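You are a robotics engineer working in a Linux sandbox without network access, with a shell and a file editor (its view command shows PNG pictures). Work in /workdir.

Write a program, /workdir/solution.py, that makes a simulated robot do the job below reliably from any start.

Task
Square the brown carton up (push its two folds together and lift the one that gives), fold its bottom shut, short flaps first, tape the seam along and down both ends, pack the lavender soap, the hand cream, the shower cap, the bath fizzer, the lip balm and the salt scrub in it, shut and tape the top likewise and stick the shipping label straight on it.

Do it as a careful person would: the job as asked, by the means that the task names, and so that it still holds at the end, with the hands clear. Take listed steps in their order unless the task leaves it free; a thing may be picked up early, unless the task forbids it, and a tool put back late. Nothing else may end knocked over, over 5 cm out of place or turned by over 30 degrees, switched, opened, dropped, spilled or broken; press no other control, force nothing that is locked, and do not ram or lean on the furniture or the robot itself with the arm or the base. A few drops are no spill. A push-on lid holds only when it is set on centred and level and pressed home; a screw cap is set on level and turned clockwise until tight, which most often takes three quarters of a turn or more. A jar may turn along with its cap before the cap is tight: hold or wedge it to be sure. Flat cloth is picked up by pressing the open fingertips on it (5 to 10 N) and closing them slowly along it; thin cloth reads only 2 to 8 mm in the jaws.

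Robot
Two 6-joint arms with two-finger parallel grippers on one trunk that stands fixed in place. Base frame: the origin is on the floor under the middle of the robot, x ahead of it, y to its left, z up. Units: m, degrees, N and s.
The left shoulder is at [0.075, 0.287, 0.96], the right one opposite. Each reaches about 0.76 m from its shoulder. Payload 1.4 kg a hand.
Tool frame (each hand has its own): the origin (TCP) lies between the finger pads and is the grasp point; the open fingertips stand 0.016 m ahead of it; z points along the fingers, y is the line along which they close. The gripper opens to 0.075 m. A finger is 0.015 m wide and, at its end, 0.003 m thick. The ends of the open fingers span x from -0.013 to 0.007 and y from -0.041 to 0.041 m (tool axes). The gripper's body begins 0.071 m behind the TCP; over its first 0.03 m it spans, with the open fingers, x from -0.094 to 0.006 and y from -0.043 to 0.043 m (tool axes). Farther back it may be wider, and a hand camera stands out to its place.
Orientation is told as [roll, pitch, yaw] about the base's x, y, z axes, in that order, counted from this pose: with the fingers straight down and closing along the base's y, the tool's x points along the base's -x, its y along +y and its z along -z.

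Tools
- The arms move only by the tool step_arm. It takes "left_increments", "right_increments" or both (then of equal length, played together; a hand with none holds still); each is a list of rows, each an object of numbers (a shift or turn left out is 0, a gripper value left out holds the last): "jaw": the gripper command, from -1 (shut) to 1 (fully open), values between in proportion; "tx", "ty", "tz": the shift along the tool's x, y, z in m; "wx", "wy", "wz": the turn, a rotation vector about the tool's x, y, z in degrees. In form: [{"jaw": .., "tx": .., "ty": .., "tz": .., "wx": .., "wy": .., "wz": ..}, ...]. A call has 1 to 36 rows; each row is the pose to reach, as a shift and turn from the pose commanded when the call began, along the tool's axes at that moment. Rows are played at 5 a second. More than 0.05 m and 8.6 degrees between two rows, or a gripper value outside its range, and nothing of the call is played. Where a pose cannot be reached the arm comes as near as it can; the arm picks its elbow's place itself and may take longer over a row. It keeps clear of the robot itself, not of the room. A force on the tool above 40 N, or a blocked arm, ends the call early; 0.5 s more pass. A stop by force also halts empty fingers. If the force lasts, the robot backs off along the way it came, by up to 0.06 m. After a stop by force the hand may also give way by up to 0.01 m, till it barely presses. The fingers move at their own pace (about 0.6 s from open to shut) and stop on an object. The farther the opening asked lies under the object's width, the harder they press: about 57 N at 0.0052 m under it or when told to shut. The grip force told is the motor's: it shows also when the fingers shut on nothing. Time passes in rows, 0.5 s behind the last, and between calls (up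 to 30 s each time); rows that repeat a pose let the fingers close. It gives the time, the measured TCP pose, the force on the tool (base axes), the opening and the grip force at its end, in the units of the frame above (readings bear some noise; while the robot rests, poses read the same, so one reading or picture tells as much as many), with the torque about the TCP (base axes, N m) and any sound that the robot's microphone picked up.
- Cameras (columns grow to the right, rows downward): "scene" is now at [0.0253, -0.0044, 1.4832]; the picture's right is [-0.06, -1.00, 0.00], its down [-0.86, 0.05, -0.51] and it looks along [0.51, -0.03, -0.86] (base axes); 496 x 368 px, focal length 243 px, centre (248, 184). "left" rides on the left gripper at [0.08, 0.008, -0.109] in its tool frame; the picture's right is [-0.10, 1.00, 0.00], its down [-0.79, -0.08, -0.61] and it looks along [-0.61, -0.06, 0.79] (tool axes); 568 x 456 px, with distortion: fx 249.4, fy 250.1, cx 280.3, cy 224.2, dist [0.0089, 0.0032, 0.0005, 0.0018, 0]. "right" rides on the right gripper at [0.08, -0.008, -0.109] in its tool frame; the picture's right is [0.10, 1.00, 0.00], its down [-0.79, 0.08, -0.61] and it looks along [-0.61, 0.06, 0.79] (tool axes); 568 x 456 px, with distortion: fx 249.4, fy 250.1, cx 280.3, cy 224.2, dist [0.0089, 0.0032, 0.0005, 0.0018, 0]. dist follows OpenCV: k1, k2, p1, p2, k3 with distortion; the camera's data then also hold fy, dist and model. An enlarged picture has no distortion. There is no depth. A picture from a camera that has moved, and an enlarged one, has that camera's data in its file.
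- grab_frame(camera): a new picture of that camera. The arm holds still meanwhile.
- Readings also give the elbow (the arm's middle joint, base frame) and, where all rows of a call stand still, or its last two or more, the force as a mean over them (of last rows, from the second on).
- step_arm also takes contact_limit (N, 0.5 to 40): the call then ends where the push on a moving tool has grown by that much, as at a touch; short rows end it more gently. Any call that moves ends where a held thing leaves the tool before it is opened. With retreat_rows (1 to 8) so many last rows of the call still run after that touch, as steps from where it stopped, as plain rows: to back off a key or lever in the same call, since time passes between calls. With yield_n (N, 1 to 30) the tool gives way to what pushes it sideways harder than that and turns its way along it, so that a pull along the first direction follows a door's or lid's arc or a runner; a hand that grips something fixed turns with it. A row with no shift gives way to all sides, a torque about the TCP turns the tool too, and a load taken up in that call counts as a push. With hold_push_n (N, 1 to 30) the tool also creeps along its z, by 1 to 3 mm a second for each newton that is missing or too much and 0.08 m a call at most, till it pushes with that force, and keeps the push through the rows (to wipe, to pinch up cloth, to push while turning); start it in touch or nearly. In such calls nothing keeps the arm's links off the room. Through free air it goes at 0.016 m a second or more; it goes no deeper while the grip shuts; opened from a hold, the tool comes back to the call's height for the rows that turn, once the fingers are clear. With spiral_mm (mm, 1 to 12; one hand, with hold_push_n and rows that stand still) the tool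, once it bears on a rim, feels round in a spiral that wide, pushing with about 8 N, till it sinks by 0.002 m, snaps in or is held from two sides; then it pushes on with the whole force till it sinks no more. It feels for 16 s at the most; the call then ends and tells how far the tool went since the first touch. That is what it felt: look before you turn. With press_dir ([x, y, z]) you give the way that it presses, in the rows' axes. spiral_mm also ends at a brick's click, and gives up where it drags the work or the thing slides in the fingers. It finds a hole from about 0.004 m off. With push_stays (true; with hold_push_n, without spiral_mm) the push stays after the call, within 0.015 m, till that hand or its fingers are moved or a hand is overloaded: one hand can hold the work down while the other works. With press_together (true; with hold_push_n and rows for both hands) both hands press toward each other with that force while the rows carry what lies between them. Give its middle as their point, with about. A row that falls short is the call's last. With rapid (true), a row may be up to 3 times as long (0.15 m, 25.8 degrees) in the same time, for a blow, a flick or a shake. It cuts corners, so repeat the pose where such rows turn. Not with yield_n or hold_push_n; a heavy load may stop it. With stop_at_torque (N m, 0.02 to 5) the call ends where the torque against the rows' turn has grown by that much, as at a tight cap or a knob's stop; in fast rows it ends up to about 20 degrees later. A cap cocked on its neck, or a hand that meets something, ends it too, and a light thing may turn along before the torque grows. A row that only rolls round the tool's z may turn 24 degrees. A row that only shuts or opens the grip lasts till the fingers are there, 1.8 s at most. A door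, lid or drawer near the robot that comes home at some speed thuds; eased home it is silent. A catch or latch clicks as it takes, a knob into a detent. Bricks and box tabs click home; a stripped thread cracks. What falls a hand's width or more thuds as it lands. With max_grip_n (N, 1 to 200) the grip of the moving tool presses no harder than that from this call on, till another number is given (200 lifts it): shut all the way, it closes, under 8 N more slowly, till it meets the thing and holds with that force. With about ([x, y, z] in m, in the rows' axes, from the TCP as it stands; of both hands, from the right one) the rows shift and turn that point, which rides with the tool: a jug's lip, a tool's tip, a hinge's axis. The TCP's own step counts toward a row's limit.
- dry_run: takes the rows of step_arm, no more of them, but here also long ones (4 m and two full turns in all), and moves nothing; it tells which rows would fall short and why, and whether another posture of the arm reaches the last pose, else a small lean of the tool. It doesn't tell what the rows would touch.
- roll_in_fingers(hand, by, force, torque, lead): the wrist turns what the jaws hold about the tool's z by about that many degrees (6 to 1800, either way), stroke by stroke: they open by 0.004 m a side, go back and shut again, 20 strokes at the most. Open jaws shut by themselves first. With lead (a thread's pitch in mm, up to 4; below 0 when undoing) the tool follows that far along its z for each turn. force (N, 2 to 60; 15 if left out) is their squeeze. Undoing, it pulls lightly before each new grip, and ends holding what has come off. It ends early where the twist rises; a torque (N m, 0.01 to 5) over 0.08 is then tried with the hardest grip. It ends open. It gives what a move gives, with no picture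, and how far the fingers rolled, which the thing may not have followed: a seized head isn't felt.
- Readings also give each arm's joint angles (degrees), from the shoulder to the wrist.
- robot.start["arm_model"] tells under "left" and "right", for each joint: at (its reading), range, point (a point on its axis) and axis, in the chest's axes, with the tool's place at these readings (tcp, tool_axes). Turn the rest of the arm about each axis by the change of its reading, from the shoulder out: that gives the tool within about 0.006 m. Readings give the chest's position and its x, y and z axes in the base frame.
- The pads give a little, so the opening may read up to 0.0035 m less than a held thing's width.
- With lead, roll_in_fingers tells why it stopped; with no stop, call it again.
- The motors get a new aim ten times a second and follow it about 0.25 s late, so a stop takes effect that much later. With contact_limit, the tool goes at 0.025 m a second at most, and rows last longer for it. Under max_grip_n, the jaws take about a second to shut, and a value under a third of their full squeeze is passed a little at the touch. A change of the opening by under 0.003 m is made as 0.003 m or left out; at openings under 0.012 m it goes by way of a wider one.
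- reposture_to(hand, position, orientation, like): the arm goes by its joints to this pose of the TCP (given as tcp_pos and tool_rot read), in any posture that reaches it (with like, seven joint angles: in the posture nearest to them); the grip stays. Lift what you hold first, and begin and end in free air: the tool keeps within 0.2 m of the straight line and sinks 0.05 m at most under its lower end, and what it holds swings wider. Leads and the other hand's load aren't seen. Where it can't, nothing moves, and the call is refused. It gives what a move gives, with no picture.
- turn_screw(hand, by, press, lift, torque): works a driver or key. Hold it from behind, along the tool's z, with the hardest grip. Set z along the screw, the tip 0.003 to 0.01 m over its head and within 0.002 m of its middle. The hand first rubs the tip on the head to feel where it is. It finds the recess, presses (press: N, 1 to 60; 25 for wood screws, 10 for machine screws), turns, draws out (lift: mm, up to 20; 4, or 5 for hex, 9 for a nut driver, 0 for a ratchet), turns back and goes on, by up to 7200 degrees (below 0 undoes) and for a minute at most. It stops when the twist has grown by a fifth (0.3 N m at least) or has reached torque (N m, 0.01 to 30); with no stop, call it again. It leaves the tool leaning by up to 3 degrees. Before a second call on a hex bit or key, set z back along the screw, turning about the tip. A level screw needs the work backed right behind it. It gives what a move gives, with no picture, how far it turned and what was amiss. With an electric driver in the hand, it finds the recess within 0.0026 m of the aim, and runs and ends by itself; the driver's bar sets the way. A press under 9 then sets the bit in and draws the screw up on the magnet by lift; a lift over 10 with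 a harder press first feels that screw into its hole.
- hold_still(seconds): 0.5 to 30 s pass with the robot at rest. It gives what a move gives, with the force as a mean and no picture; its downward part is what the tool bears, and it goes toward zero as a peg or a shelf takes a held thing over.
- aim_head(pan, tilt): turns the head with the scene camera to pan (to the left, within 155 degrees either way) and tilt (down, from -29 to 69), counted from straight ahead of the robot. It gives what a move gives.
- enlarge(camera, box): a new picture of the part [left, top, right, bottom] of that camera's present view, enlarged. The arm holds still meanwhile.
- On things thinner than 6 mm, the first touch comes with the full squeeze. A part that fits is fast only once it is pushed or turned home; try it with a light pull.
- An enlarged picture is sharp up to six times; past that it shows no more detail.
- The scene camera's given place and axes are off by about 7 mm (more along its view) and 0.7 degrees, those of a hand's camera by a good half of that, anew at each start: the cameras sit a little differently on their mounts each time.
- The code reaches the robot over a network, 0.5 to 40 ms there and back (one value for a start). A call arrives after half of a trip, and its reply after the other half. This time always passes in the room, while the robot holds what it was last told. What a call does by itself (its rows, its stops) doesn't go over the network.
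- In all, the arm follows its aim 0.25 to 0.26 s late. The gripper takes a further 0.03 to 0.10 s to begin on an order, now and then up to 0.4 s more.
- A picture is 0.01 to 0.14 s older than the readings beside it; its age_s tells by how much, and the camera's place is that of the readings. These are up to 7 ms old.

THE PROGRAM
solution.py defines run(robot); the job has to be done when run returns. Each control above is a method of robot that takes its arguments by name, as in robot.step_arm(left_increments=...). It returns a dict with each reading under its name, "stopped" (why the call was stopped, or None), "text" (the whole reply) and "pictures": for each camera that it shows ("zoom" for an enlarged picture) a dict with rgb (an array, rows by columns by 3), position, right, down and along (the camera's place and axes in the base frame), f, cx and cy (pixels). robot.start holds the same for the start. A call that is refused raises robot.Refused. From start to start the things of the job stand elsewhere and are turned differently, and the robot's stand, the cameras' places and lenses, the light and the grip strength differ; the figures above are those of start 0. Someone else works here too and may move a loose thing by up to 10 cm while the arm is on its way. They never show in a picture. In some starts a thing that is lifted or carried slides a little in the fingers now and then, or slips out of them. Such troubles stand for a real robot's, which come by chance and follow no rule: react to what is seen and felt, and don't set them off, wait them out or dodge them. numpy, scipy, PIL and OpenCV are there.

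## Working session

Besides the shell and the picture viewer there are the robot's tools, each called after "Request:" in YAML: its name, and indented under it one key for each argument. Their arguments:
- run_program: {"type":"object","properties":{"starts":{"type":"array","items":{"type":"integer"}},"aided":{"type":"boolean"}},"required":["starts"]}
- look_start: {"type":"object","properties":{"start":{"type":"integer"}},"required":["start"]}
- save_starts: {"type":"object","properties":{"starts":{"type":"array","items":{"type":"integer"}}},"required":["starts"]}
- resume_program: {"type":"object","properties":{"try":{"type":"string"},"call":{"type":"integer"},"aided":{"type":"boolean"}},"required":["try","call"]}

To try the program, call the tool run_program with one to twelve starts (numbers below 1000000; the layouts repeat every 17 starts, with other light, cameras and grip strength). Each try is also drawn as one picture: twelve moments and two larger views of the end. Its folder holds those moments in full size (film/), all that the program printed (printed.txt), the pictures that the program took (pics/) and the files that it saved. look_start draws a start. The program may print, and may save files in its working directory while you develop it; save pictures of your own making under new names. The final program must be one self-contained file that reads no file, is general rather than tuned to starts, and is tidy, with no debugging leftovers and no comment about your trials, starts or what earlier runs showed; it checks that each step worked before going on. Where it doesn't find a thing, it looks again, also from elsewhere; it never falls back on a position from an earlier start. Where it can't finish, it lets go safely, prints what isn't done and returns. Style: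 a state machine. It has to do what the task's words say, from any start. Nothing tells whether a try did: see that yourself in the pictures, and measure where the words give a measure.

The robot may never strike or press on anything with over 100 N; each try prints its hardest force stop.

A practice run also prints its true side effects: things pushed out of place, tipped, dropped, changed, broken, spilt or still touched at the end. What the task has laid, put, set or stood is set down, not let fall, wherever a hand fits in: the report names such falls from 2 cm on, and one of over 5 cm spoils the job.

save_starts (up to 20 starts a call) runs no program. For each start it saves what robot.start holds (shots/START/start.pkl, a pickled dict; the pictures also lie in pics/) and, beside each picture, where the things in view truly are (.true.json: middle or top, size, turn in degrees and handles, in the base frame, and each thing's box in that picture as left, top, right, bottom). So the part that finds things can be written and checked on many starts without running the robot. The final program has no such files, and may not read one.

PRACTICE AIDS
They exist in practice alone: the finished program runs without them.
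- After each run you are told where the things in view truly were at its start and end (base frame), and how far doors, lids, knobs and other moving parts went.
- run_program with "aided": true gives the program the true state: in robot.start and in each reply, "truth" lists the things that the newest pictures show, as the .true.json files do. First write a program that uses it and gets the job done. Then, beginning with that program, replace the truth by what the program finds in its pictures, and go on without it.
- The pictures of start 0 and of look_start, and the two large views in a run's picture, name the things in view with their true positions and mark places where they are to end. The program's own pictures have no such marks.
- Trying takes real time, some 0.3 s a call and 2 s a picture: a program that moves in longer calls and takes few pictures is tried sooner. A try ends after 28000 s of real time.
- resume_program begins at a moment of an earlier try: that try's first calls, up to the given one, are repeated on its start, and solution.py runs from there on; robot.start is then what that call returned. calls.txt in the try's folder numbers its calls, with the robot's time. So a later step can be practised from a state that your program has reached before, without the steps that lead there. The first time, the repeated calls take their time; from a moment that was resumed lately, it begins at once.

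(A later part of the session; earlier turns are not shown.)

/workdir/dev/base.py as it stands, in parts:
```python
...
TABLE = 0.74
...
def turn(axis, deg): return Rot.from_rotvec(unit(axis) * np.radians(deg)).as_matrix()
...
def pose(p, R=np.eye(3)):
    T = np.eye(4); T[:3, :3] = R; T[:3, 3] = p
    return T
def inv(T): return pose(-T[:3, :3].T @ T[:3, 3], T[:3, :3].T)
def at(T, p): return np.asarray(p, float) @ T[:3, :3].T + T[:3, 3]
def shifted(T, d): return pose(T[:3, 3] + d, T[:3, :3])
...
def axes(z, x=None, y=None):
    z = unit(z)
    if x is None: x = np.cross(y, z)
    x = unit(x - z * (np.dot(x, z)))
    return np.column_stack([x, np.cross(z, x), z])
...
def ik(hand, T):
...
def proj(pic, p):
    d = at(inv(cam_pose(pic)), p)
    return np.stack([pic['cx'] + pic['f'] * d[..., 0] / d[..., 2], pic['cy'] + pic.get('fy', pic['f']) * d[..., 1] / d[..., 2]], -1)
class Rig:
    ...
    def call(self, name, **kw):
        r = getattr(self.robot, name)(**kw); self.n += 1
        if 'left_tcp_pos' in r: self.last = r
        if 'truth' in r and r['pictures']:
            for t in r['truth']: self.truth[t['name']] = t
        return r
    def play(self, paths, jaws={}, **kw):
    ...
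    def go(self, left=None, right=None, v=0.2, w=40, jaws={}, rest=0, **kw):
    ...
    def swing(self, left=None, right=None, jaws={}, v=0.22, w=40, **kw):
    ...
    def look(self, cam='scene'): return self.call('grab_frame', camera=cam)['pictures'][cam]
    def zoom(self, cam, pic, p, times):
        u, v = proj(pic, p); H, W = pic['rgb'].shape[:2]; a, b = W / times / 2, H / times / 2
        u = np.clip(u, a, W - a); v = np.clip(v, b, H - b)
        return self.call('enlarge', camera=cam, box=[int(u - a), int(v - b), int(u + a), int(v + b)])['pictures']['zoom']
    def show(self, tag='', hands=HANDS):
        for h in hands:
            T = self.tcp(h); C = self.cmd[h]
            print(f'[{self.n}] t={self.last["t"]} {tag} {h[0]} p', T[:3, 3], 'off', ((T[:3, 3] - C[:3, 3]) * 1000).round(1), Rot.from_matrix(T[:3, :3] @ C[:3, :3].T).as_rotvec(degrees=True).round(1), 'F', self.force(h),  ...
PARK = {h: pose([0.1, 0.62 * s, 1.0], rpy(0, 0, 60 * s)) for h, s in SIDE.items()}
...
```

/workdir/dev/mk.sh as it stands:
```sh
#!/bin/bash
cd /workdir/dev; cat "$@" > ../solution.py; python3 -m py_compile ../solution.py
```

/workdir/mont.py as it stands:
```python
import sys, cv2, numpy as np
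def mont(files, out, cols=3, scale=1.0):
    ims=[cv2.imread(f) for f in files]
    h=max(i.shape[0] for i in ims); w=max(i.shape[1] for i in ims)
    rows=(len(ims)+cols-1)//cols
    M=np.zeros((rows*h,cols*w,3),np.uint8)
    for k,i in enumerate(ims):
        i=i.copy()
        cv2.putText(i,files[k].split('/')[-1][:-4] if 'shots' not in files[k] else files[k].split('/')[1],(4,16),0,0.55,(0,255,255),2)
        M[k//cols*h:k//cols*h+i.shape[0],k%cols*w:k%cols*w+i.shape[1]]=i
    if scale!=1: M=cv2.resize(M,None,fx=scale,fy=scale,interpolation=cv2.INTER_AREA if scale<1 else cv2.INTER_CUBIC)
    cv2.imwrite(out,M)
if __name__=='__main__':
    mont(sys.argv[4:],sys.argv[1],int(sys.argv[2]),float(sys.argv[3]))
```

```bash
cd /workdir; R=$(ls -d runs/* | tail -1); cat $R/printed.txt; ls $R/pics/*.png; python3 mont.py pics/m.png 2 1.7 $(ls $R/pics/*zoom.png | head -4);  python3 mont.py pics/m2.png 4 0.9 $(ls $R/pics/*.png | tail -14)
```

```text
21.737381514058143
[8] t=9.5 view l p [0.3853 0.4726 0.9519] off [-0.7 -0.7 -1.1] [-0.2 -0.2  0.2] F [2.6 0.8 0.6] M [-0.05, 0.03, 0.04] w 0.075
54.2204310405796
[11] t=14.3 view l p [0.4338 0.4501 0.8695] off [-1.  -0.8 -0.3] [-0.4  0.2 -0.5] F [ 0.  -0.5  1.1] M [-0.02, -0.01, -0.04] w 0.075
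13.731319736931766
[14] t=16.0 view l p [0.4813 0.4873 0.8539] off [-0.2  0.2  1.1] [ 0.  -0.1 -0.5] F [-2.7 -1.6 -0.1] M [-0.02, 0.01, -0.01] w 0.075
3.0957812543086334
[17] t=21.8 view l p [0.4229 0.5615 0.8799] off [-1.2  0.2 -1.9] [0.1 0.5 0.4] F [3.  3.  0.5] M [0.03, 0.0, 0.01] w 0.075
23.8933185675171
[20] t=24.0 view l p [0.4876 0.4574 0.8704] off [-0.3  0.3 -1.1] [-0.5  0.3 -0.3] F [-0.7 -0.1 -0.4] M [-0.07, -0.01, -0.02] w 0.075
42.517182069780375
[23] t=27.2 view l p [0.4634 0.3006 0.8575] off [-0.4 -0.2 -1.7] [ 0.1  0.7 -0.3] F [ 3.2  0.  -0.7] M [0.0, 0.05, -0.08] w 0.075
Traceback (most recent call last):
  File "solution.py", line 153, in run
    room,T=view_pose('left',V(*eye),tg)
    ^^^^^^
TypeError: cannot unpack non-iterable NoneType object
runs/004_start3/pics/000_left.png
runs/004_start3/pics/000_right.png
runs/004_start3/pics/000_scene.png
runs/004_start3/pics/004_scene.png
runs/004_start3/pics/005_zoom.png
runs/004_start3/pics/006_zoom.png
runs/004_start3/pics/007_zoom.png
runs/004_start3/pics/008_zoom.png
runs/004_start3/pics/010_left.png
runs/004_start3/pics/011_zoom.png
runs/004_start3/pics/014_left.png
runs/004_start3/pics/015_zoom.png
runs/004_start3/pics/017_left.png
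runs/004_start3/pics/018_zoom.png
runs/004_start3/pics/021_left.png
runs/004_start3/pics/022_zoom.png
runs/004_start3/pics/024_left.png
runs/004_start3/pics/025_zoom.png
runs/004_start3/pics/028_left.png
runs/004_start3/pics/029_zoom.png
```

View /workdir/pics/m.png

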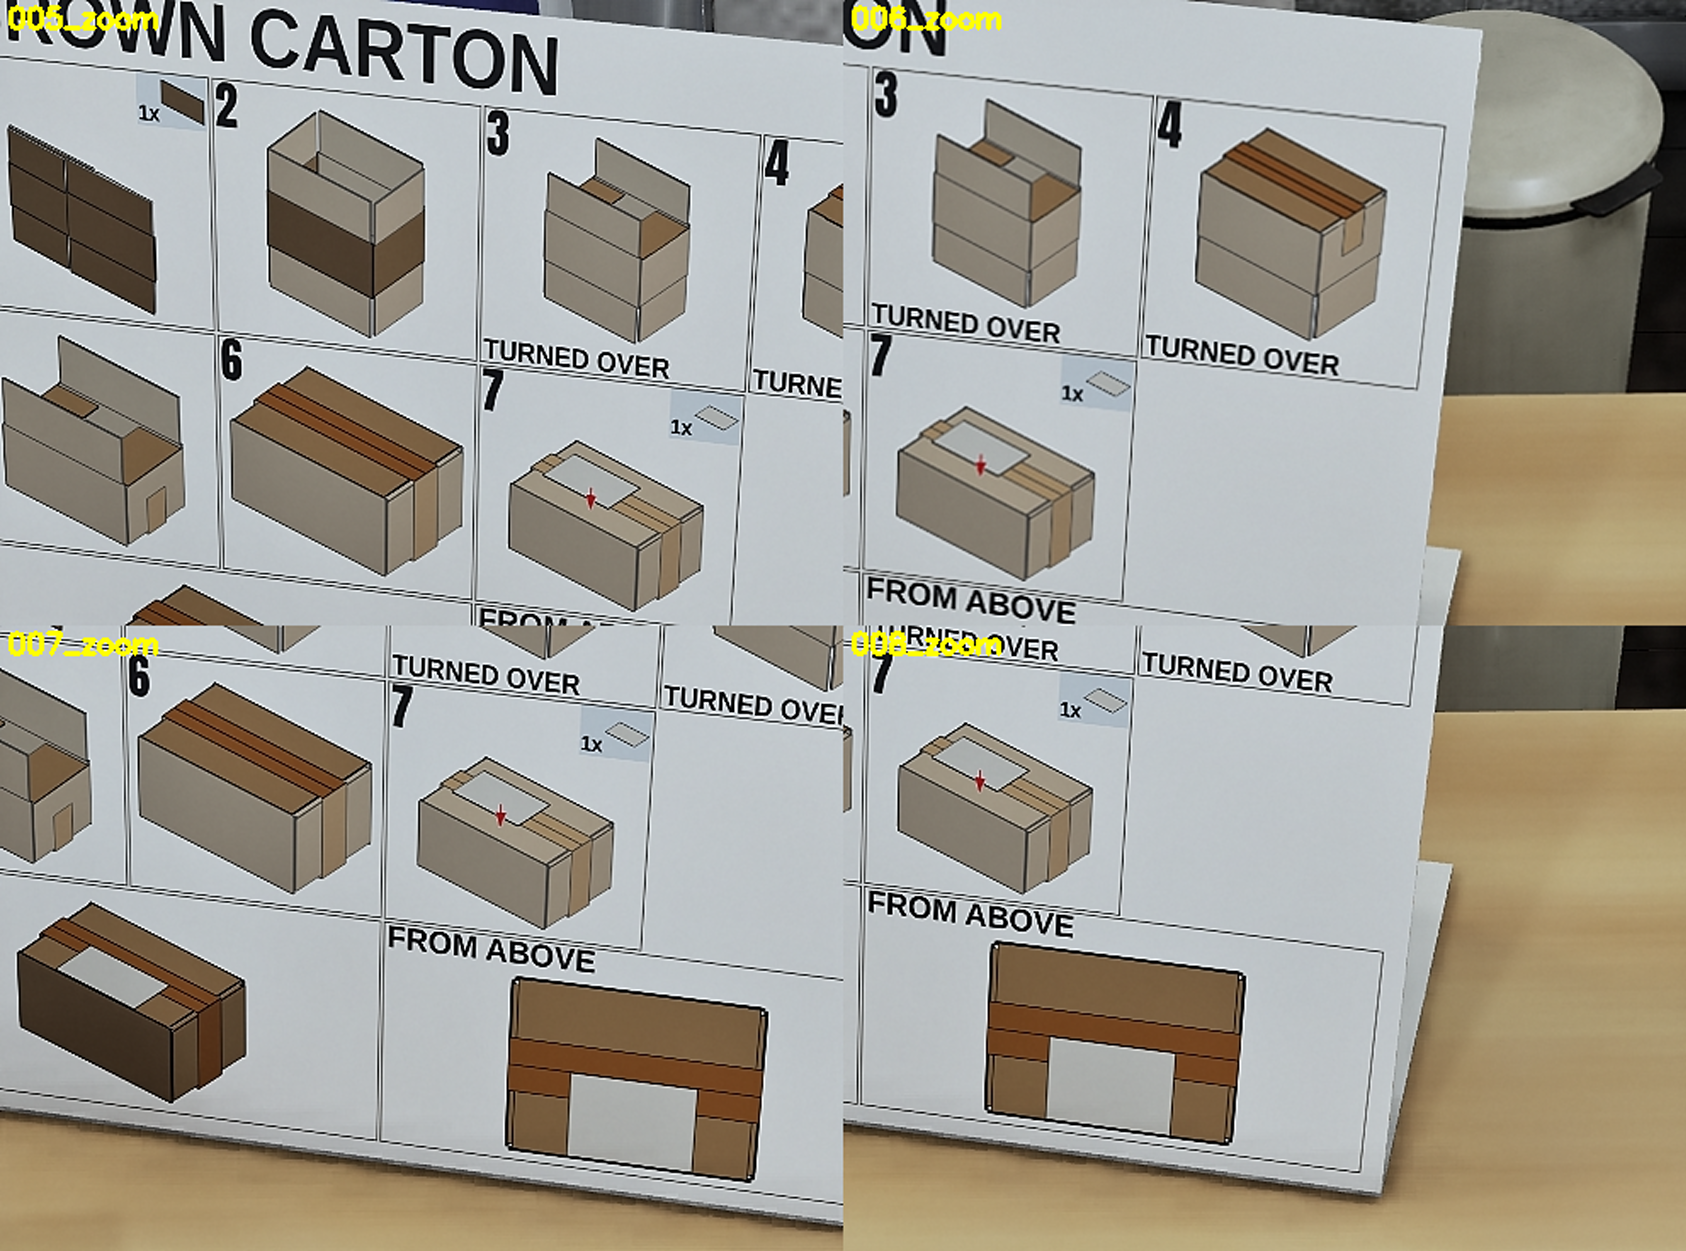

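View /workdir/pics/m2.png

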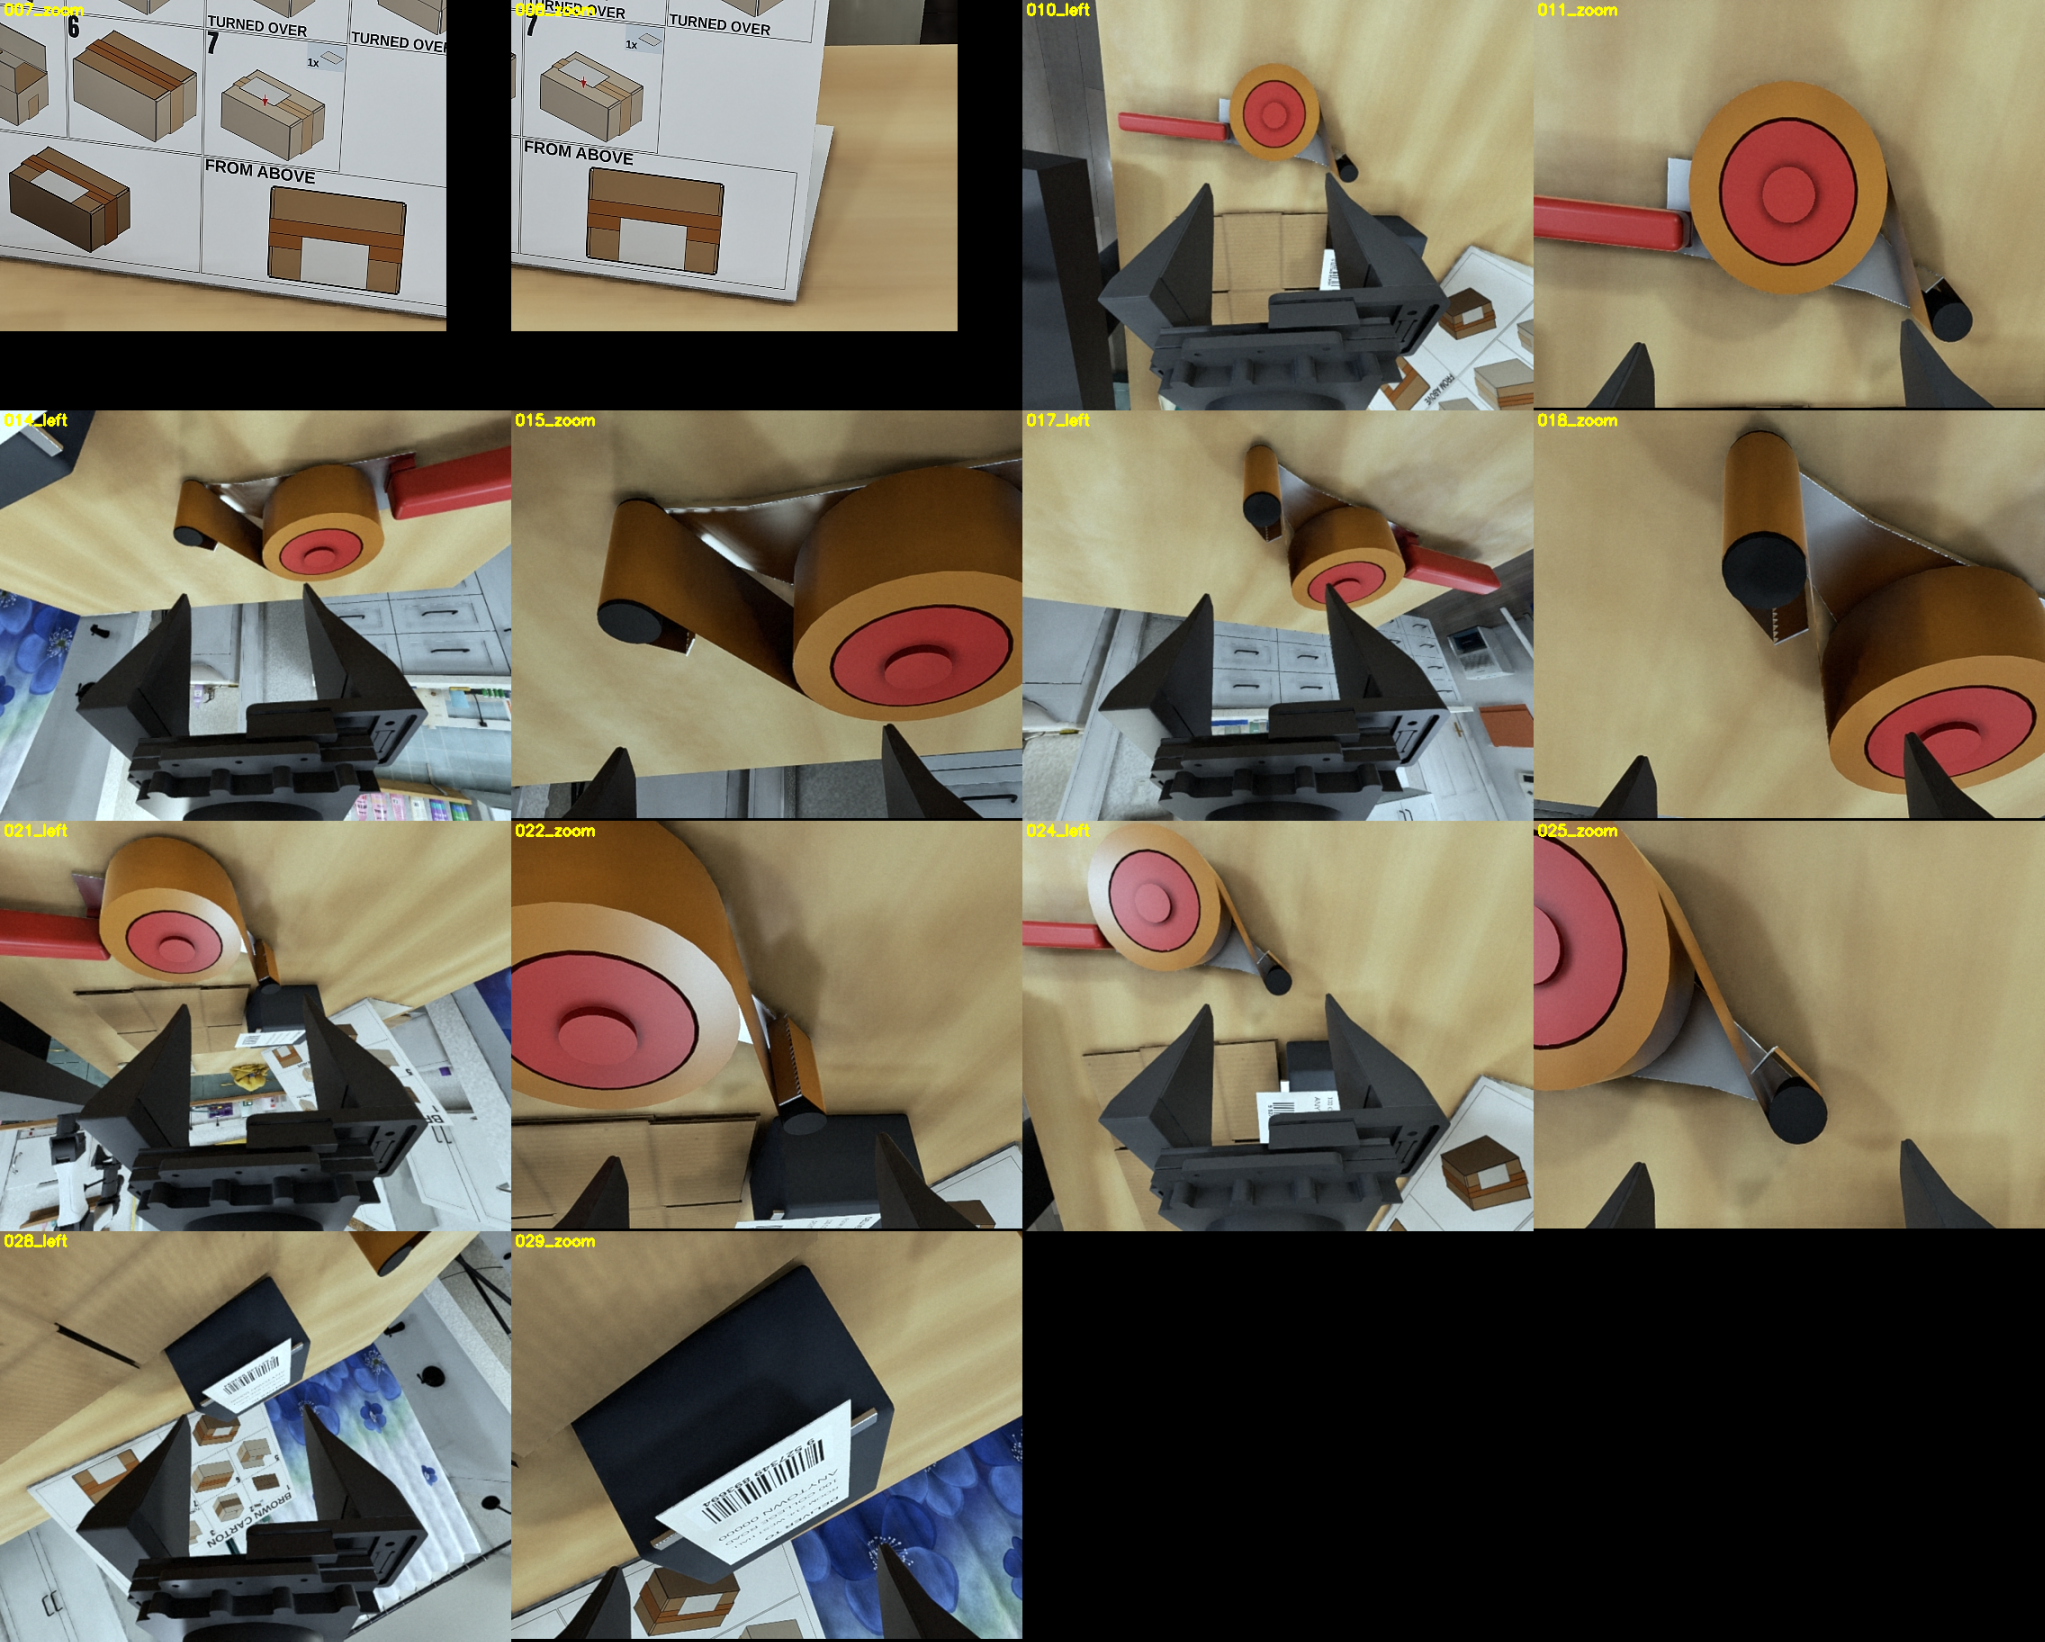

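```bash
cd /workdir/dev; cat > tools.py <<'E'
exec(open('/workdir/dev/base.py').read())
import glob
def load(f):
    d=json.load(open(f[:-4]+'.json'))
    d={k:(np.array(v) if isinstance(v,list) else v) for k,v in d.items()}
    d['rgb']=cv2.imread(f)[...,::-1].copy(); return d
def ortho(pic,T,xr,yr,res=0.0005,grid=0.01):
    xs=np.arange(*xr,res); ys=np.arange(yr[1],yr[0],-res)
    G=np.stack([*np.meshgrid(xs,ys),np.zeros((len(ys),len(xs)))],-1)
    uv=proj(pic,at(T,G)).astype(np.float32)-0.5
    im=cv2.remap(pic['rgb'],uv[...,0],uv[...,1],cv2.INTER_CUBIC)
    if grid:
        o=im.copy()
        for x in np.arange(np.ceil(xr[0]/grid),xr[1]/grid):
            c=int(round((x*grid-xr[0])/res)); cv2.line(o,(c,0),(c,9999),(0,0,255) if x%5 else (0,255,0),1)
            if x%5==0: cv2.putText(im,'%d'%round(x*grid*1000),(c+2,12),0,0.45,(0,0,0),2); cv2.putText(o,'%d'%round(x*grid*1000),(c+2,12),0,0.45,(0,0,0),2)
        for y in np.arange(np.ceil(yr[0]/grid),yr[1]/grid):
            c=int(round((yr[1]-y*grid)/res)); cv2.line(o,(0,c),(9999,c),(0,0,255) if y%5 else (0,255,0),1)
            if y%5==0: cv2.putText(im,'%d'%round(y*grid*1000),(2,c-2),0,0.45,(0,0,0),2); cv2.putText(o,'%d'%round(y*grid*1000),(2,c-2),0,0.45,(0,0,0),2)
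        im=cv2.addWeighted(im,0.7,o,0.3,0)
    return im
def save(f,im): cv2.imwrite(f,im[...,::-1])
E
python3 - <<'E'
exec(open('tools.py').read())
G=lambda z: pose([0.348,0.509,z],turn(Z,3))
a=ortho(load('../runs/004_start3/pics/010_left.png'),G(0.794),(-0.18,0.18),(-0.09,0.09),0.0004)
b=ortho(load('../runs/003_start3/pics/006_zoom.png'),G(0.794),(-0.18,0.18),(-0.09,0.09),0.0004)
c=ortho(load('../runs/004_start3/pics/025_zoom.png'),G(0.794),(0.07,0.19),(-0.09,0.03),0.00026667)
d=ortho(load('../runs/004_start3/pics/011_zoom.png'),G(0.742),(-0.18,0.18),(-0.09,0.09),0.0004)
print(a.shape,c.shape)
c=np.pad(c[:450,:450],((0,0),(0,a.shape[1]-450),(0,0)))
save('../pics/m.png',np.vstack([np.hstack([a,b]),np.hstack([d,c])]))
E
```

```text
(450, 900, 3) (450, 450, 3)
```

View /workdir/pics/m.png

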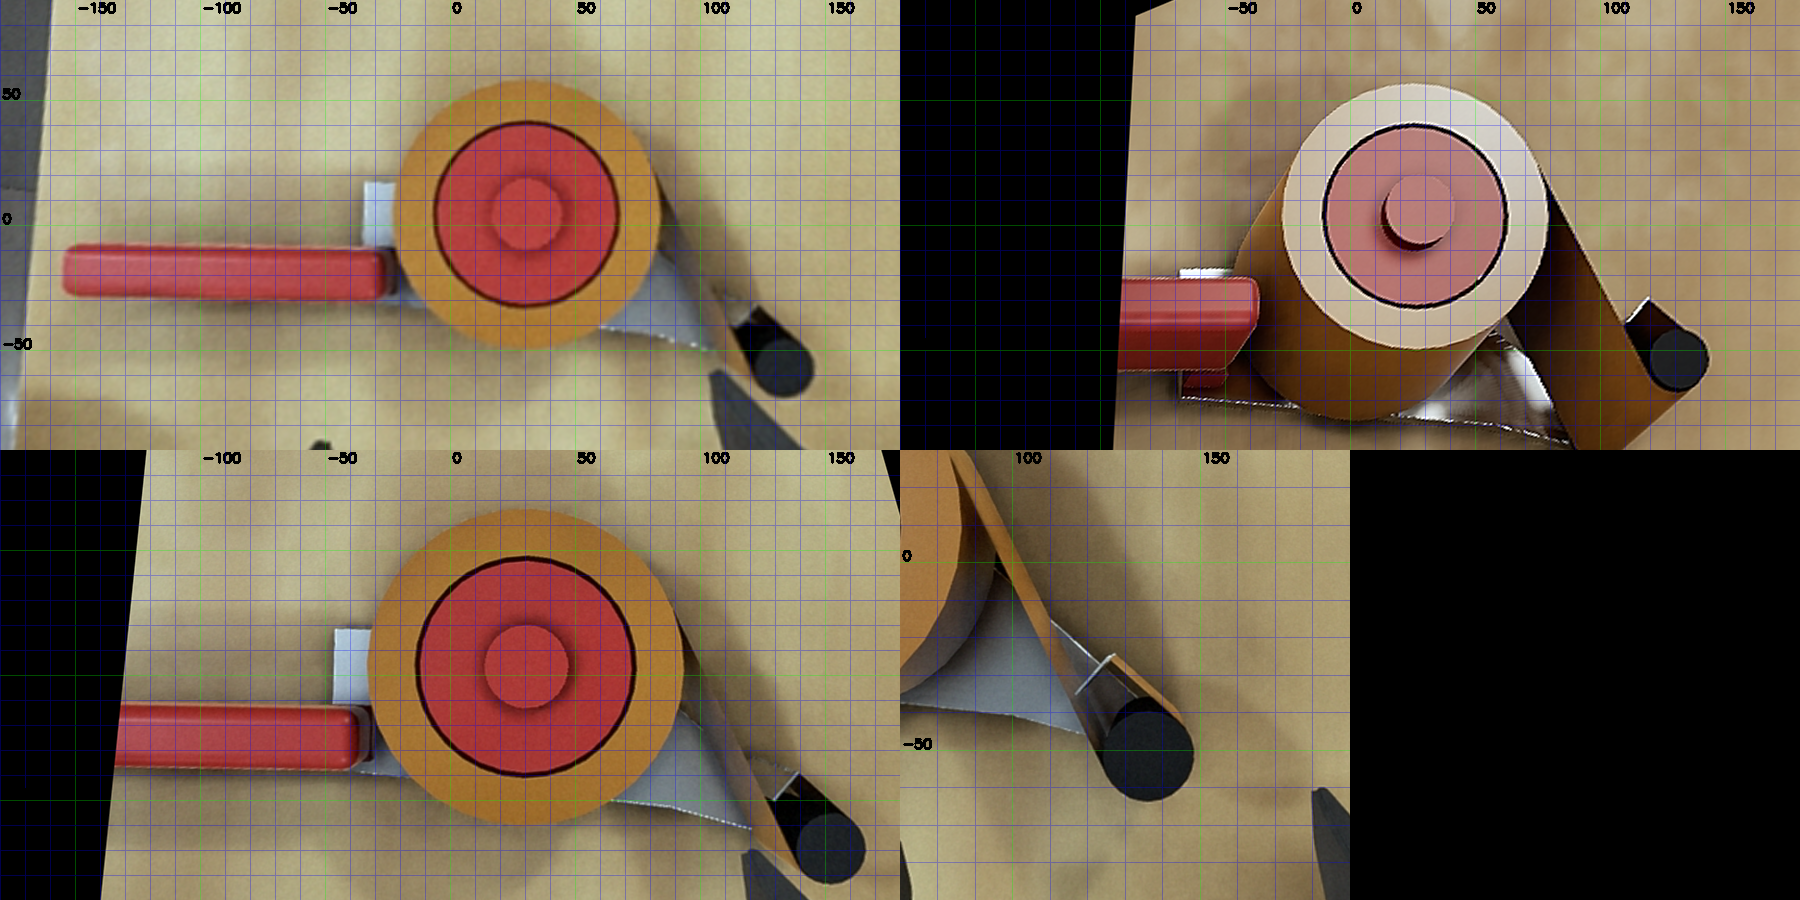

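```bash
cd /workdir/dev; cat >> base.py <<'E'
def carton_truth(g, tag=''):
    out = []
    for t in g.fresh:
        if t['name'].startswith('brown carton') and 'now' in t: out.append(f"{t['name'][13:].replace(' flap','').replace('bottom','bot')}={t['now']:.0f}")
        elif t['name'].startswith('brown carton'): out.append(f"{t['name'][6:]}:{t.get('centre', t.get('top'))} yaw {t['yaw']} tilt {t.get('tilt')}")
        elif 'tape' in t['name'] and 'gun' not in t['name']: out.append(str({k: v for k, v in t.items() if k != 'box'}))
    print('  ', tag, ' '.join(sorted(out)))
def snap(g, p, times=2.5, tag=''):
    if not hasattr(g, 'pic'): g.pic = g.look()
    z = g.zoom('scene', g.pic, p, times); carton_truth(g, tag); return z
E
python3 - <<'E'
s=open('base.py').read()
s=s.replace("            for t in r['truth']: self.truth[t['name']] = t\n","            self.fresh = r['truth']\n            for t in r['truth']: self.truth[t['name']] = t\n")
open('base.py','w').write(s)
E
cat > e2.py <<'E'
def run(robot):
    g=Rig(robot)
    g.swing(PARK['left'],PARK['right'],jaws={'left':-1,'right':-1})
    g.call('aim_head',pan=15,tilt=58)
    g.pic=g.look()
    C=pose([0.3953,0.2616,TABLE],turn(Z,11)); ex,ey=C[:3,0],C[:3,1]
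    def tip(p,R): return pose(at(C,p)-R[:,2]*0.016,R)
    RL=axes(-Z*np.cos(.5)-ey*np.sin(.5),x=-ex); RR=axes(-Z*np.cos(.7)+ey*np.sin(.7),x=-ex)
    for h,T in (('left',tip([0,0.13,0],RL)),('right',tip([0,-0.285,0],RR)),('right',tip([0,-0.08,0.15],RR))): print(ik(h,T))
    g.swing(tip([0,0.13,0.12],RL),tip([0,-0.285,0.12],RR))
    g.go(tip([0,0.13,0.02],RL),tip([0,-0.285,0.02],RR)); g.show('above')
    mid=at(C,[0,-0.07,0.05])
    snap(g,mid)
    for h,p,R in (('left',0.13,RL),('right',-0.285,RR)):
        r=g.go(**{h:tip([0,p,-0.02],R)},v=0.02,contact_limit=4); g.show('touch',[h]); print(r['text'][-400:])
        g.play({h:[g.cmd[h]]*3}); g.show('null',[h])
        T=g.cmd[h]
        g.go(**{h:shifted(T,Z*0.02)}); g.show('up',[h])
        for d in (0,0.005,0.01,0.015,0.001):
            g.go(**{h:shifted(T,-Z*d)},v=0.03,rest=3); g.show('down %g'%d,[h])
    snap(g,mid)
    zl=at(inv(C),at(g.cmd['left'],[0,0,0.016]))[2]; zr=at(inv(C),at(g.cmd['right'],[0,0,0.016]))[2]
    print(zl,zr)
    g.go(tip([0,0.115,zl+0.002],RL),tip([0,-0.262,zr+0.002],RR),v=0.03); g.show('in'); snap(g,mid)
    for a in (10,20,35,50,70,90):
        b=np.radians(a)
        g.go(right=tip([0,-0.11-0.147*np.cos(b),zr+0.145*np.sin(b)],RR),v=0.05,rest=2); g.show('a%d'%a); snap(g,mid)
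    g.go(right=tip([0,-0.25,0.16],RR),v=0.1); snap(g,mid)
    g.call('hold_still',seconds=5); snap(g,mid)
E
./mk.sh base.py e2.py; cat > ../last.sh <<'E'
#!/bin/bash
# usage: last.sh cols scale [skip] ; prints log + montage of program's pictures
cd /workdir; R=$(ls -d runs/* | sort -V | tail -1); echo $R; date
python3 mont.py pics/m.png ${1:-4} ${2:-1} $(ls $R/pics/*.png | grep -v '/000_' | tail -n +${3:-1} | head -${4:-100})
E
chmod +x ../last.sh
```

```text
(no output)
```

Request:
run_program:
  starts: [3]
  aided: true

```text
start 3: the program ran to its end; ended at 54 s after 41 calls; force stops 0; side effects: none; picture: runs/005_start3/film.png
truly, at the start (base frame, m): lavender soap middle [0.388, -0.121, 0.758], turned -168.0 degrees; brown carton inside top [0.351, 0.253, 0.818], turned -79.0 degrees; hand cream middle [0.387, -0.207, 0.759], turned -174.0 degrees; shower cap middle [0.421, -0.288, 0.757], turned -168.0 degrees; bath fizzer middle [0.307, -0.306, 0.762], turned -174.0 degrees; lip balm middle [0.286, -0.224, 0.754], turned -171.0 degrees; salt scrub middle [0.285, -0.141, 0.762], turned -171.0 degrees; shipping label middle [0.543, 0.332, 0.815], turned -82.0 degrees; brown carton back bottom flap middle [0.335, 0.097, 0.751], turned to 0.0 degrees (shut 90.0, open 0.0); gift tray middle [0.353, -0.213, 0.745], turned -171.0 degrees; brown carton right bottom flap middle [0.345, 0.063, 0.744], turned to -0.0 degrees (shut 90.0, open 0.0); brown carton front bottom flap middle [0.307, 0.244, 0.742], turned to 0.0 degrees (shut 90.0, open 0.0); brown carton back wall middle [0.422, 0.113, 0.751], turned to 178.0 degrees (shut 90.0, open 0.0); brown carton left bottom flap middle [0.305, 0.28, 0.748], turned to 0.0 degrees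 (shut 90.0, open 0.0); brown carton right wall middle [0.429, 0.079, 0.744], turned to 2.0 degrees (shut 90.0, open 0.0); brown carton left wall middle [0.388, 0.295, 0.748], turned to 2.0 degrees (shut 90.0, open 0.0)
truly, at the end (base frame, m): lavender soap middle [0.388, -0.121, 0.758], turned -168.0 degrees; brown carton inside top [0.351, 0.253, 0.818], turned -79.0 degrees; hand cream middle [0.387, -0.207, 0.759], turned -174.0 degrees; shower cap middle [0.421, -0.288, 0.757], turned -168.0 degrees; bath fizzer middle [0.307, -0.306, 0.762], turned -174.0 degrees; lip balm middle [0.286, -0.224, 0.754], turned -171.0 degrees; salt scrub middle [0.285, -0.141, 0.762], turned -171.0 degrees; shipping label middle [0.543, 0.332, 0.815], turned -82.0 degrees; brown carton left wall middle [0.388, 0.295, 0.748], turned to 2.0 degrees (shut 90.0, open 0.0); brown carton left bottom flap middle [0.305, 0.28, 0.748], turned to 0.0 degrees (shut 90.0, open 0.0); brown carton left top flap middle [0.472, 0.311, 0.748], turned to 0.0 degrees (shut 90.0, open 0.0); red tape gun middle [0.348, 0.51, 0.769], turned 3.0 degrees; brown carton front bottom flap middle [0.307, 0.244, 0.742], turned to 0.0 degrees (shut 90.0, open 0.0); brown carton front top flap middle [0.482, 0.277, 0.742], turned to 0.0 degrees (shut 90.0, open 0.0); brown carton right wall middle [0.429, 0.079, 0.744], turned to 2.0 degrees (shut 90.0, open 0.0); brown carton back wall middle [0.422, 0.113, 0.751], turned to 178.0 degrees (shut 90.0, open 0.0)
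truly, parts that move: brown carton back bottom flap turns from 90 (shut) to 0 (open) degrees: 0 at the start, 0 to 0 on the way, 0 at the end; brown carton right bottom flap turns from 90 (shut) to 0 (open) degrees: -0 at the start, -0 to -0 on the way, -0 at the end; brown carton front bottom flap turns from 90 (shut) to 0 (open) degrees: 0 at the start, 0 to 0 on the way, 0 at the end; brown carton back wall turns from 90 (shut) to 0 (open) degrees: 178 at the start, 178 to 178 on the way, 178 at the end; brown carton left bottom flap turns from 90 (shut) to 0 (open) degrees: 0 at the start, 0 to 0 on the way, 0 at the end; brown carton right wall turns from 90 (shut) to 0 (open) degrees: 2 at the start, 2 to 2 on the way, 2 at the end; brown carton left wall turns from 90 (shut) to 0 (open) degrees: 2 at the start, 2 to 2 on the way, 2 at the end; brown carton left top flap turns from 90 (shut) to 0 (open) degrees: 0 at the start, 0 to 0 on the way, 0 at the end
] [-0.1 -0.   0.2] F [ 0.3 -0.7 -1.7] M [0.04, 0.0, 0.04] w 0.0
    back top=0 back wall=178 carton inside:[0.351, 0.253, 0.818] yaw -79.0 tilt None left bot=0 left top=0 left wall=2 right bot=-0 right wall=2
[28] t=38.4 a20 l p [0.3708 0.3822 0.7575] off [-1.1  0.2 -0.5] [-0.2  0.3  0.1] F [ 0.8  0.  -1.1] M [0.01, 0.0, -0.04] w 0.0
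[28] t=38.4 a20 r p [0.445  0.007  0.8006] off [ 0.4 -0.9 -2.6] [-0.1 -0.   0.2] F [ 0.2  0.6 -0.6] M [0.05, -0.07, 0.03] w 0.0
    back top=0 back wall=178 carton inside:[0.351, 0.253, 0.818] yaw -79.0 tilt None left bot=0 left top=0 left wall=2 right bot=-0 right wall=2
[30] t=40.2 a35 l p [0.3708 0.3822 0.7576] off [-1.1  0.2 -0.4] [-0.2  0.3  0.1] F [0.6 0.5 0. ] M [0.02, 0.03, -0.05] w 0.0
[30] t=40.2 a35 r p [0.4413 0.0251 0.8339] off [ 0.1 -0.2 -2.9] [-0.1 -0.   0.2] F [-0.2 -0.4 -0.9] M [0.02, -0.01, 0.02] w 0.0
    back wall=178 carton inside:[0.351, 0.253, 0.818] yaw -79.0 tilt None front bot=0 left bot=0 left top=0 left wall=2 right bot=-0 right wall=2
[32] t=41.9 a50 l p [0.3708 0.3821 0.7576] off [-1.1  0.1 -0.4] [-0.2  0.3  0.1] F [-0.1 -0.5 -0.8] M [0.02, 0.02, -0.01] w 0.0
[32] t=41.9 a50 r p [0.4359 0.051  0.8614] off [-0.4  0.3 -3.3] [-0.1 -0.   0.2] F [-0.2 -0.8 -0.9] M [0.06, -0.03, 0.01] w 0.0
    back wall=178 carton inside:[0.351, 0.253, 0.818] yaw -79.0 tilt None front bot=0 left bot=0 left top=0 left wall=2 right bot=-0 right wall=2
[34] t=44.1 a70 l p [0.3709 0.3821 0.7576] off [-1.   0.1 -0.4] [-0.2  0.3  0.1] F [ 1.1  0.2 -0.2] M [0.0, -0.03, -0.03] w 0.0
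[34] t=44.1 a70 r p [0.4283 0.0951 0.8897] off [ 0.5  1.  -0.2] [ 0.1 -0.4  0.2] F [-4.5 -2.5 -0.4] M [0.05, -0.01, 0.05] w 0.0
    back wall=178 carton inside:[0.351, 0.253, 0.818] yaw -79.0 tilt None front bot=0 front top=0 left bot=0 left top=0 left wall=2 right wall=2
[36] t=46.2 a90 l p [0.3709 0.3821 0.7576] off [-1.   0.1 -0.4] [-0.2  0.3  0.1] F [-0.1  0.6  0.1] M [0.03, 0.0, 0.02] w 0.0
[36] t=46.2 a90 r p [0.418  0.1434 0.8965] off [-0.3 -0.1 -2.2] [-0.1 -0.1  0.2] F [-1.5 -1.2  0.2] M [0.02, -0.01, 0.06] w 0.0
    back wall=178 carton inside:[0.351, 0.253, 0.818] yaw -79.0 tilt None front bot=0 front top=0 left bot=0 left top=0 left wall=2 right wall=2
    back wall=178 carton inside:[0.351, 0.253, 0.818] yaw -79.0 tilt None front bot=0 front top=0 left bot=0 left top=0 left wall=2 right wall=2
    back wall=178 carton inside:[0.351, 0.253, 0.818] yaw -79.0 tilt None front bot=0 front top=0 left bot=0 left top=0 left wall=2 right wall=2
```

```bash
cd /workdir; ./last.sh 4 1 2; cat $(ls -d runs/* | sort -V | tail -1)/printed.txt
```

```text
runs/005_start3
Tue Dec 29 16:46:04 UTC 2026
(array([-28.555 ,  45.9708, 100.3136,  43.0724,  62.8   , -19.8234]), np.float64(44.92755985414982))
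(array([21.02  , 63.8971, 69.1808, 38.5847, 50.6251, 13.0078]), np.float64(48.62513875769667))
(array([42.1112, 74.975 , 13.7608, 67.7449, 56.5261, 38.2755]), np.float64(-13.320994080237458))
[5] t=11.2 above l p [0.3701 0.3983 0.7746] off [1.1 1.6 0.6] [ 0.1  0.  -0.2] F [-0.4 -0.2  2.5] M [0.03, 0.01, 0.0] w 0.0
[5] t=11.2 above r p [ 0.4523 -0.0286  0.7739] off [ 0.7 -0.3  1.7] [-0.2 -0.2  0.2] F [-1.3 -0.9  1.7] M [-0.04, 0.0, 0.04] w 0.0
    back wall=178 carton inside:[0.351, 0.253, 0.818] yaw -79.0 tilt None front top=0 left bot=0 left top=0 left wall=2 right bot=-0 right wall=2
   call 7 stopped: stopped in row 7 (left hand): the force on the tool changed by as much as was asked; the commanded pose now lies on the row's line, as far along as the tool got | ["stopped in row 7 (left hand): the force on the tool changed by as much as was asked; the commanded pose now lies on the row's line, as far along as the tool got"]
[7] t=13.0 touch l p [0.3696 0.3977 0.757 ] off [0. 0. 0.] [0. 0. 0.] F [0.8 0.7 0.8] M [0.01, -0.02, 0.01] w 0.0
0.8, 12.7]
right_elbow: [0.2951, -0.2102, 1.087]
left joints allow a turn about the tool's z of: [100.0, -140.0]
chest position: [0.0, -0.0, 0.96]
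chest axes: [[1.0, 0.0, 0.0], [0.0, 1.0, 0.0], [0.0, 0.0, 1.0]]
head pan, tilt: [14.9, 57.9]
stopped in row 7 (left hand): the force on the tool changed by as much as was asked; the commanded pose now lies on the row's line, as far along as the tool got
[8] t=14.1 null l p [0.3696 0.3977 0.7569] off [ 0.   0.  -0.1] [0. 0. 0.] F [0.3 0.8 1.7] M [-0.06, -0.03, -0.02] w 0.0
[9] t=14.9 up l p [0.369  0.3973 0.7745] off [-0.6 -0.4 -2.5] [-0.   0.1  0.1] F [ 1.   0.3 -1.7] M [-0.02, -0.02, 0.01] w 0.0
[10] t=16.8 down 0 l p [0.369  0.3967 0.7573] off [-0.6 -1.   0.3] [0. 0. 0.] F [0.1 0.8 1. ] M [0.01, -0.02, -0.02] w 0.0
[11] t=18.1 down 0.005 l p [0.369  0.3966 0.7555] off [-0.6 -1.1  3.5] [-0.2 -0.   0.1] F [-1.7  0.7  8.4] M [0.06, -0.08, -0.02] w 0.0
[12] t=19.4 down 0.01 l p [0.3694 0.3967 0.7547] off [-0.2 -1.   7.7] [-0.6  0.2  0.4] F [-0.6  5.5 15.5] M [0.09, -0.17, -0.02] w 0.0
[13] t=20.8 down 0.015 l p [0.3674 0.3954 0.7534] off [-2.2 -2.3 11.4] [-1.5  0.6  0.8] F [ 0.2  8.4 23.3] M [0.22, -0.18, -0.1] w 0.0
[14] t=22.5 down 0.001 l p [0.3692 0.3965 0.7564] off [-0.4 -1.2  0.4] [-0.5  0.   0.5] F [1.9 3.4 2.1] M [-0.01, -0.05, 0.03] w 0.0
   call 15 stopped: stopped in row 7 (right hand): the force on the tool changed by as much as was asked; the commanded pose now lies on the row's line, as far along as the tool got | ["stopped in row 7 (right hand): the force on the tool changed by as much as was asked; the commanded pose now lies on the row's line, as far along as the tool got"]
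[15] t=24.5 touch r p [ 0.4509 -0.0279  0.7546] off [0. 0. 0.] [0. 0. 0.] F [3.6 0.1 0.3] M [-0.03, -0.01, 0.02] w 0.0
 50.3, 12.8]
right_elbow: [0.3, -0.208, 1.077]
right joints allow a turn about the tool's z of: [100.0, -130.0]
chest position: [0.0, -0.0, 0.96]
chest axes: [[1.0, 0.0, 0.0], [0.0, 1.0, 0.0], [0.0, 0.0, 1.0]]
head pan, tilt: [14.9, 57.9]
stopped in row 7 (right hand): the force on the tool changed by as much as was asked; the commanded pose now lies on the row's line, as far along as the tool got
[16] t=25.6 null r p [ 0.4509 -0.0279  0.7546] off [0. 0. 0.] [0. 0. 0.] F [ 2.3 -0.1  0.5] M [0.02, 0.02, -0.02] w 0.0
[17] t=26.3 up r p [ 0.451  -0.0281  0.772 ] off [ 0.1 -0.2 -2.6] [-0.1 -0.   0. ] F [-1.8 -0.1 -0.6] M [0.0, -0.03, -0.01] w 0.0
[18] t=28.2 down 0 r p [ 0.4508 -0.0278  0.7572] off [-0.1  0.1  2.6] [ 0.  -0.1  0.1] F [ 0.  -0.6  1.1] M [0.04, 0.0, -0.01] w 0.0
[19] t=29.6 down 0.005 r p [ 0.4504 -0.0284  0.7535] off [-0.5 -0.5  3.9] [ 0.1  0.1 -0. ] F [-3.8 -1.5  4.1] M [-0.01, -0.05, -0.01] w 0.0
[20] t=30.9 down 0.01 r p [ 0.4499 -0.0278  0.7527] off [-1.   0.1  8.1] [ 0.8  0.7 -0. ] F [-3.  -3.4  6.8] M [-0.01, -0.05, -0.02] w 0.0
[21] t=32.2 down 0.015 r p [ 0.4495 -0.0278  0.7516] off [-1.4  0.1 12. ] [ 1.5  1.4 -0.2] F [-1.6 -6.1 11.3] M [0.02, -0.09, -0.01] w 0.0
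[22] t=34.0 down 0.001 r p [ 0.4503 -0.0277  0.7548] off [-0.6  0.2  1.2] [ 0.5  0.3 -0.1] F [4.1 0.1 0.3] M [0.04, 0.04, 0.0] w 0.0
    back wall=178 carton inside:[0.351, 0.253, 0.818] yaw -79.0 tilt None front bot=0 left bot=0 left top=0 left wall=2 right bot=-0 right wall=2
0.0019791144743551703 0.001415405637634315
[24] t=35.3 in l p [0.3706 0.3824 0.7575] off [-1.3  0.4 -0.5] [-0.2  0.4  0.2] F [-0.6 -0.1 -1. ] M [0.01, 0.03, -0.04] w 0.0
[24] t=35.3 in r p [ 0.4476 -0.0072  0.7565] off [ 0.3 -1.5  0.8] [-0.2  0.1  0.1] F [-1.  -1.   0.1] M [0.04, 0.03, 0.05] w 0.0
    back wall=178 carton inside:[0.351, 0.253, 0.818] yaw -79.0 tilt None front bot=0 left bot=0 left top=0 left wall=2 right bot=-0 right wall=2
[26] t=36.9 a10 l p [0.3707 0.3822 0.7575] off [-1.2  0.2 -0.5] [-0.2  0.3  0.2] F [ 0.   1.2 -1.3] M [0.01, 0.02, -0.04] w 0.0
[26] t=36.9 a10 r p [0.4463 0.0003 0.7762] off [ 0.4 -1.1 -2.6] [-0.1 -0.   0.2] F [ 0.3 -0.7 -1.7] M [0.04, 0.0, 0.04] w 0.0
    back top=0 back wall=178 carton inside:[0.351, 0.253, 0.818] yaw -79.0 tilt None left bot=0 left top=0 left wall=2 right bot=-0 right wall=2
[28] t=38.4 a20 l p [0.3708 0.3822 0.7575] off [-1.1  0.2 -0.5] [-0.2  0.3  0.1] F [ 0.8  0.  -1.1] M [0.01, 0.0, -0.04] w 0.0
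[28] t=38.4 a20 r p [0.445  0.007  0.8006] off [ 0.4 -0.9 -2.6] [-0.1 -0.   0.2] F [ 0.2  0.6 -0.6] M [0.05, -0.07, 0.03] w 0.0
    back top=0 back wall=178 carton inside:[0.351, 0.253, 0.818] yaw -79.0 tilt None left bot=0 left top=0 left wall=2 right bot=-0 right wall=2
[30] t=40.2 a35 l p [0.3708 0.3822 0.7576] off [-1.1  0.2 -0.4] [-0.2  0.3  0.1] F [0.6 0.5 0. ] M [0.02, 0.03, -0.05] w 0.0
[30] t=40.2 a35 r p [0.4413 0.0251 0.8339] off [ 0.1 -0.2 -2.9] [-0.1 -0.   0.2] F [-0.2 -0.4 -0.9] M [0.02, -0.01, 0.02] w 0.0
    back wall=178 carton inside:[0.351, 0.253, 0.818] yaw -79.0 tilt None front bot=0 left bot=0 left top=0 left wall=2 right bot=-0 right wall=2
[32] t=41.9 a50 l p [0.3708 0.3821 0.7576] off [-1.1  0.1 -0.4] [-0.2  0.3  0.1] F [-0.1 -0.5 -0.8] M [0.02, 0.02, -0.01] w 0.0
[32] t=41.9 a50 r p [0.4359 0.051  0.8614] off [-0.4  0.3 -3.3] [-0.1 -0.   0.2] F [-0.2 -0.8 -0.9] M [0.06, -0.03, 0.01] w 0.0
    back wall=178 carton inside:[0.351, 0.253, 0.818] yaw -79.0 tilt None front bot=0 left bot=0 left top=0 left wall=2 right bot=-0 right wall=2
[34] t=44.1 a70 l p [0.3709 0.3821 0.7576] off [-1.   0.1 -0.4] [-0.2  0.3  0.1] F [ 1.1  0.2 -0.2] M [0.0, -0.03, -0.03] w 0.0
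[34] t=44.1 a70 r p [0.4283 0.0951 0.8897] off [ 0.5  1.  -0.2] [ 0.1 -0.4  0.2] F [-4.5 -2.5 -0.4] M [0.05, -0.01, 0.05] w 0.0
    back wall=178 carton inside:[0.351, 0.253, 0.818] yaw -79.0 tilt None front bot=0 front top=0 left bot=0 left top=0 left wall=2 right wall=2
[36] t=46.2 a90 l p [0.3709 0.3821 0.7576] off [-1.   0.1 -0.4] [-0.2  0.3  0.1] F [-0.1  0.6  0.1] M [0.03, 0.0, 0.02] w 0.0
[36] t=46.2 a90 r p [0.418  0.1434 0.8965] off [-0.3 -0.1 -2.2] [-0.1 -0.1  0.2] F [-1.5 -1.2  0.2] M [0.02, -0.01, 0.06] w 0.0
    back wall=178 carton inside:[0.351, 0.253, 0.818] yaw -79.0 tilt None front bot=0 front top=0 left bot=0 left top=0 left wall=2 right wall=2
    back wall=178 carton inside:[0.351, 0.253, 0.818] yaw -79.0 tilt None front bot=0 front top=0 left bot=0 left top=0 left wall=2 right wall=2
    back wall=178 carton inside:[0.351, 0.253, 0.818] yaw -79.0 tilt None front bot=0 front top=0 left bot=0 left top=0 left wall=2 right wall=2
```

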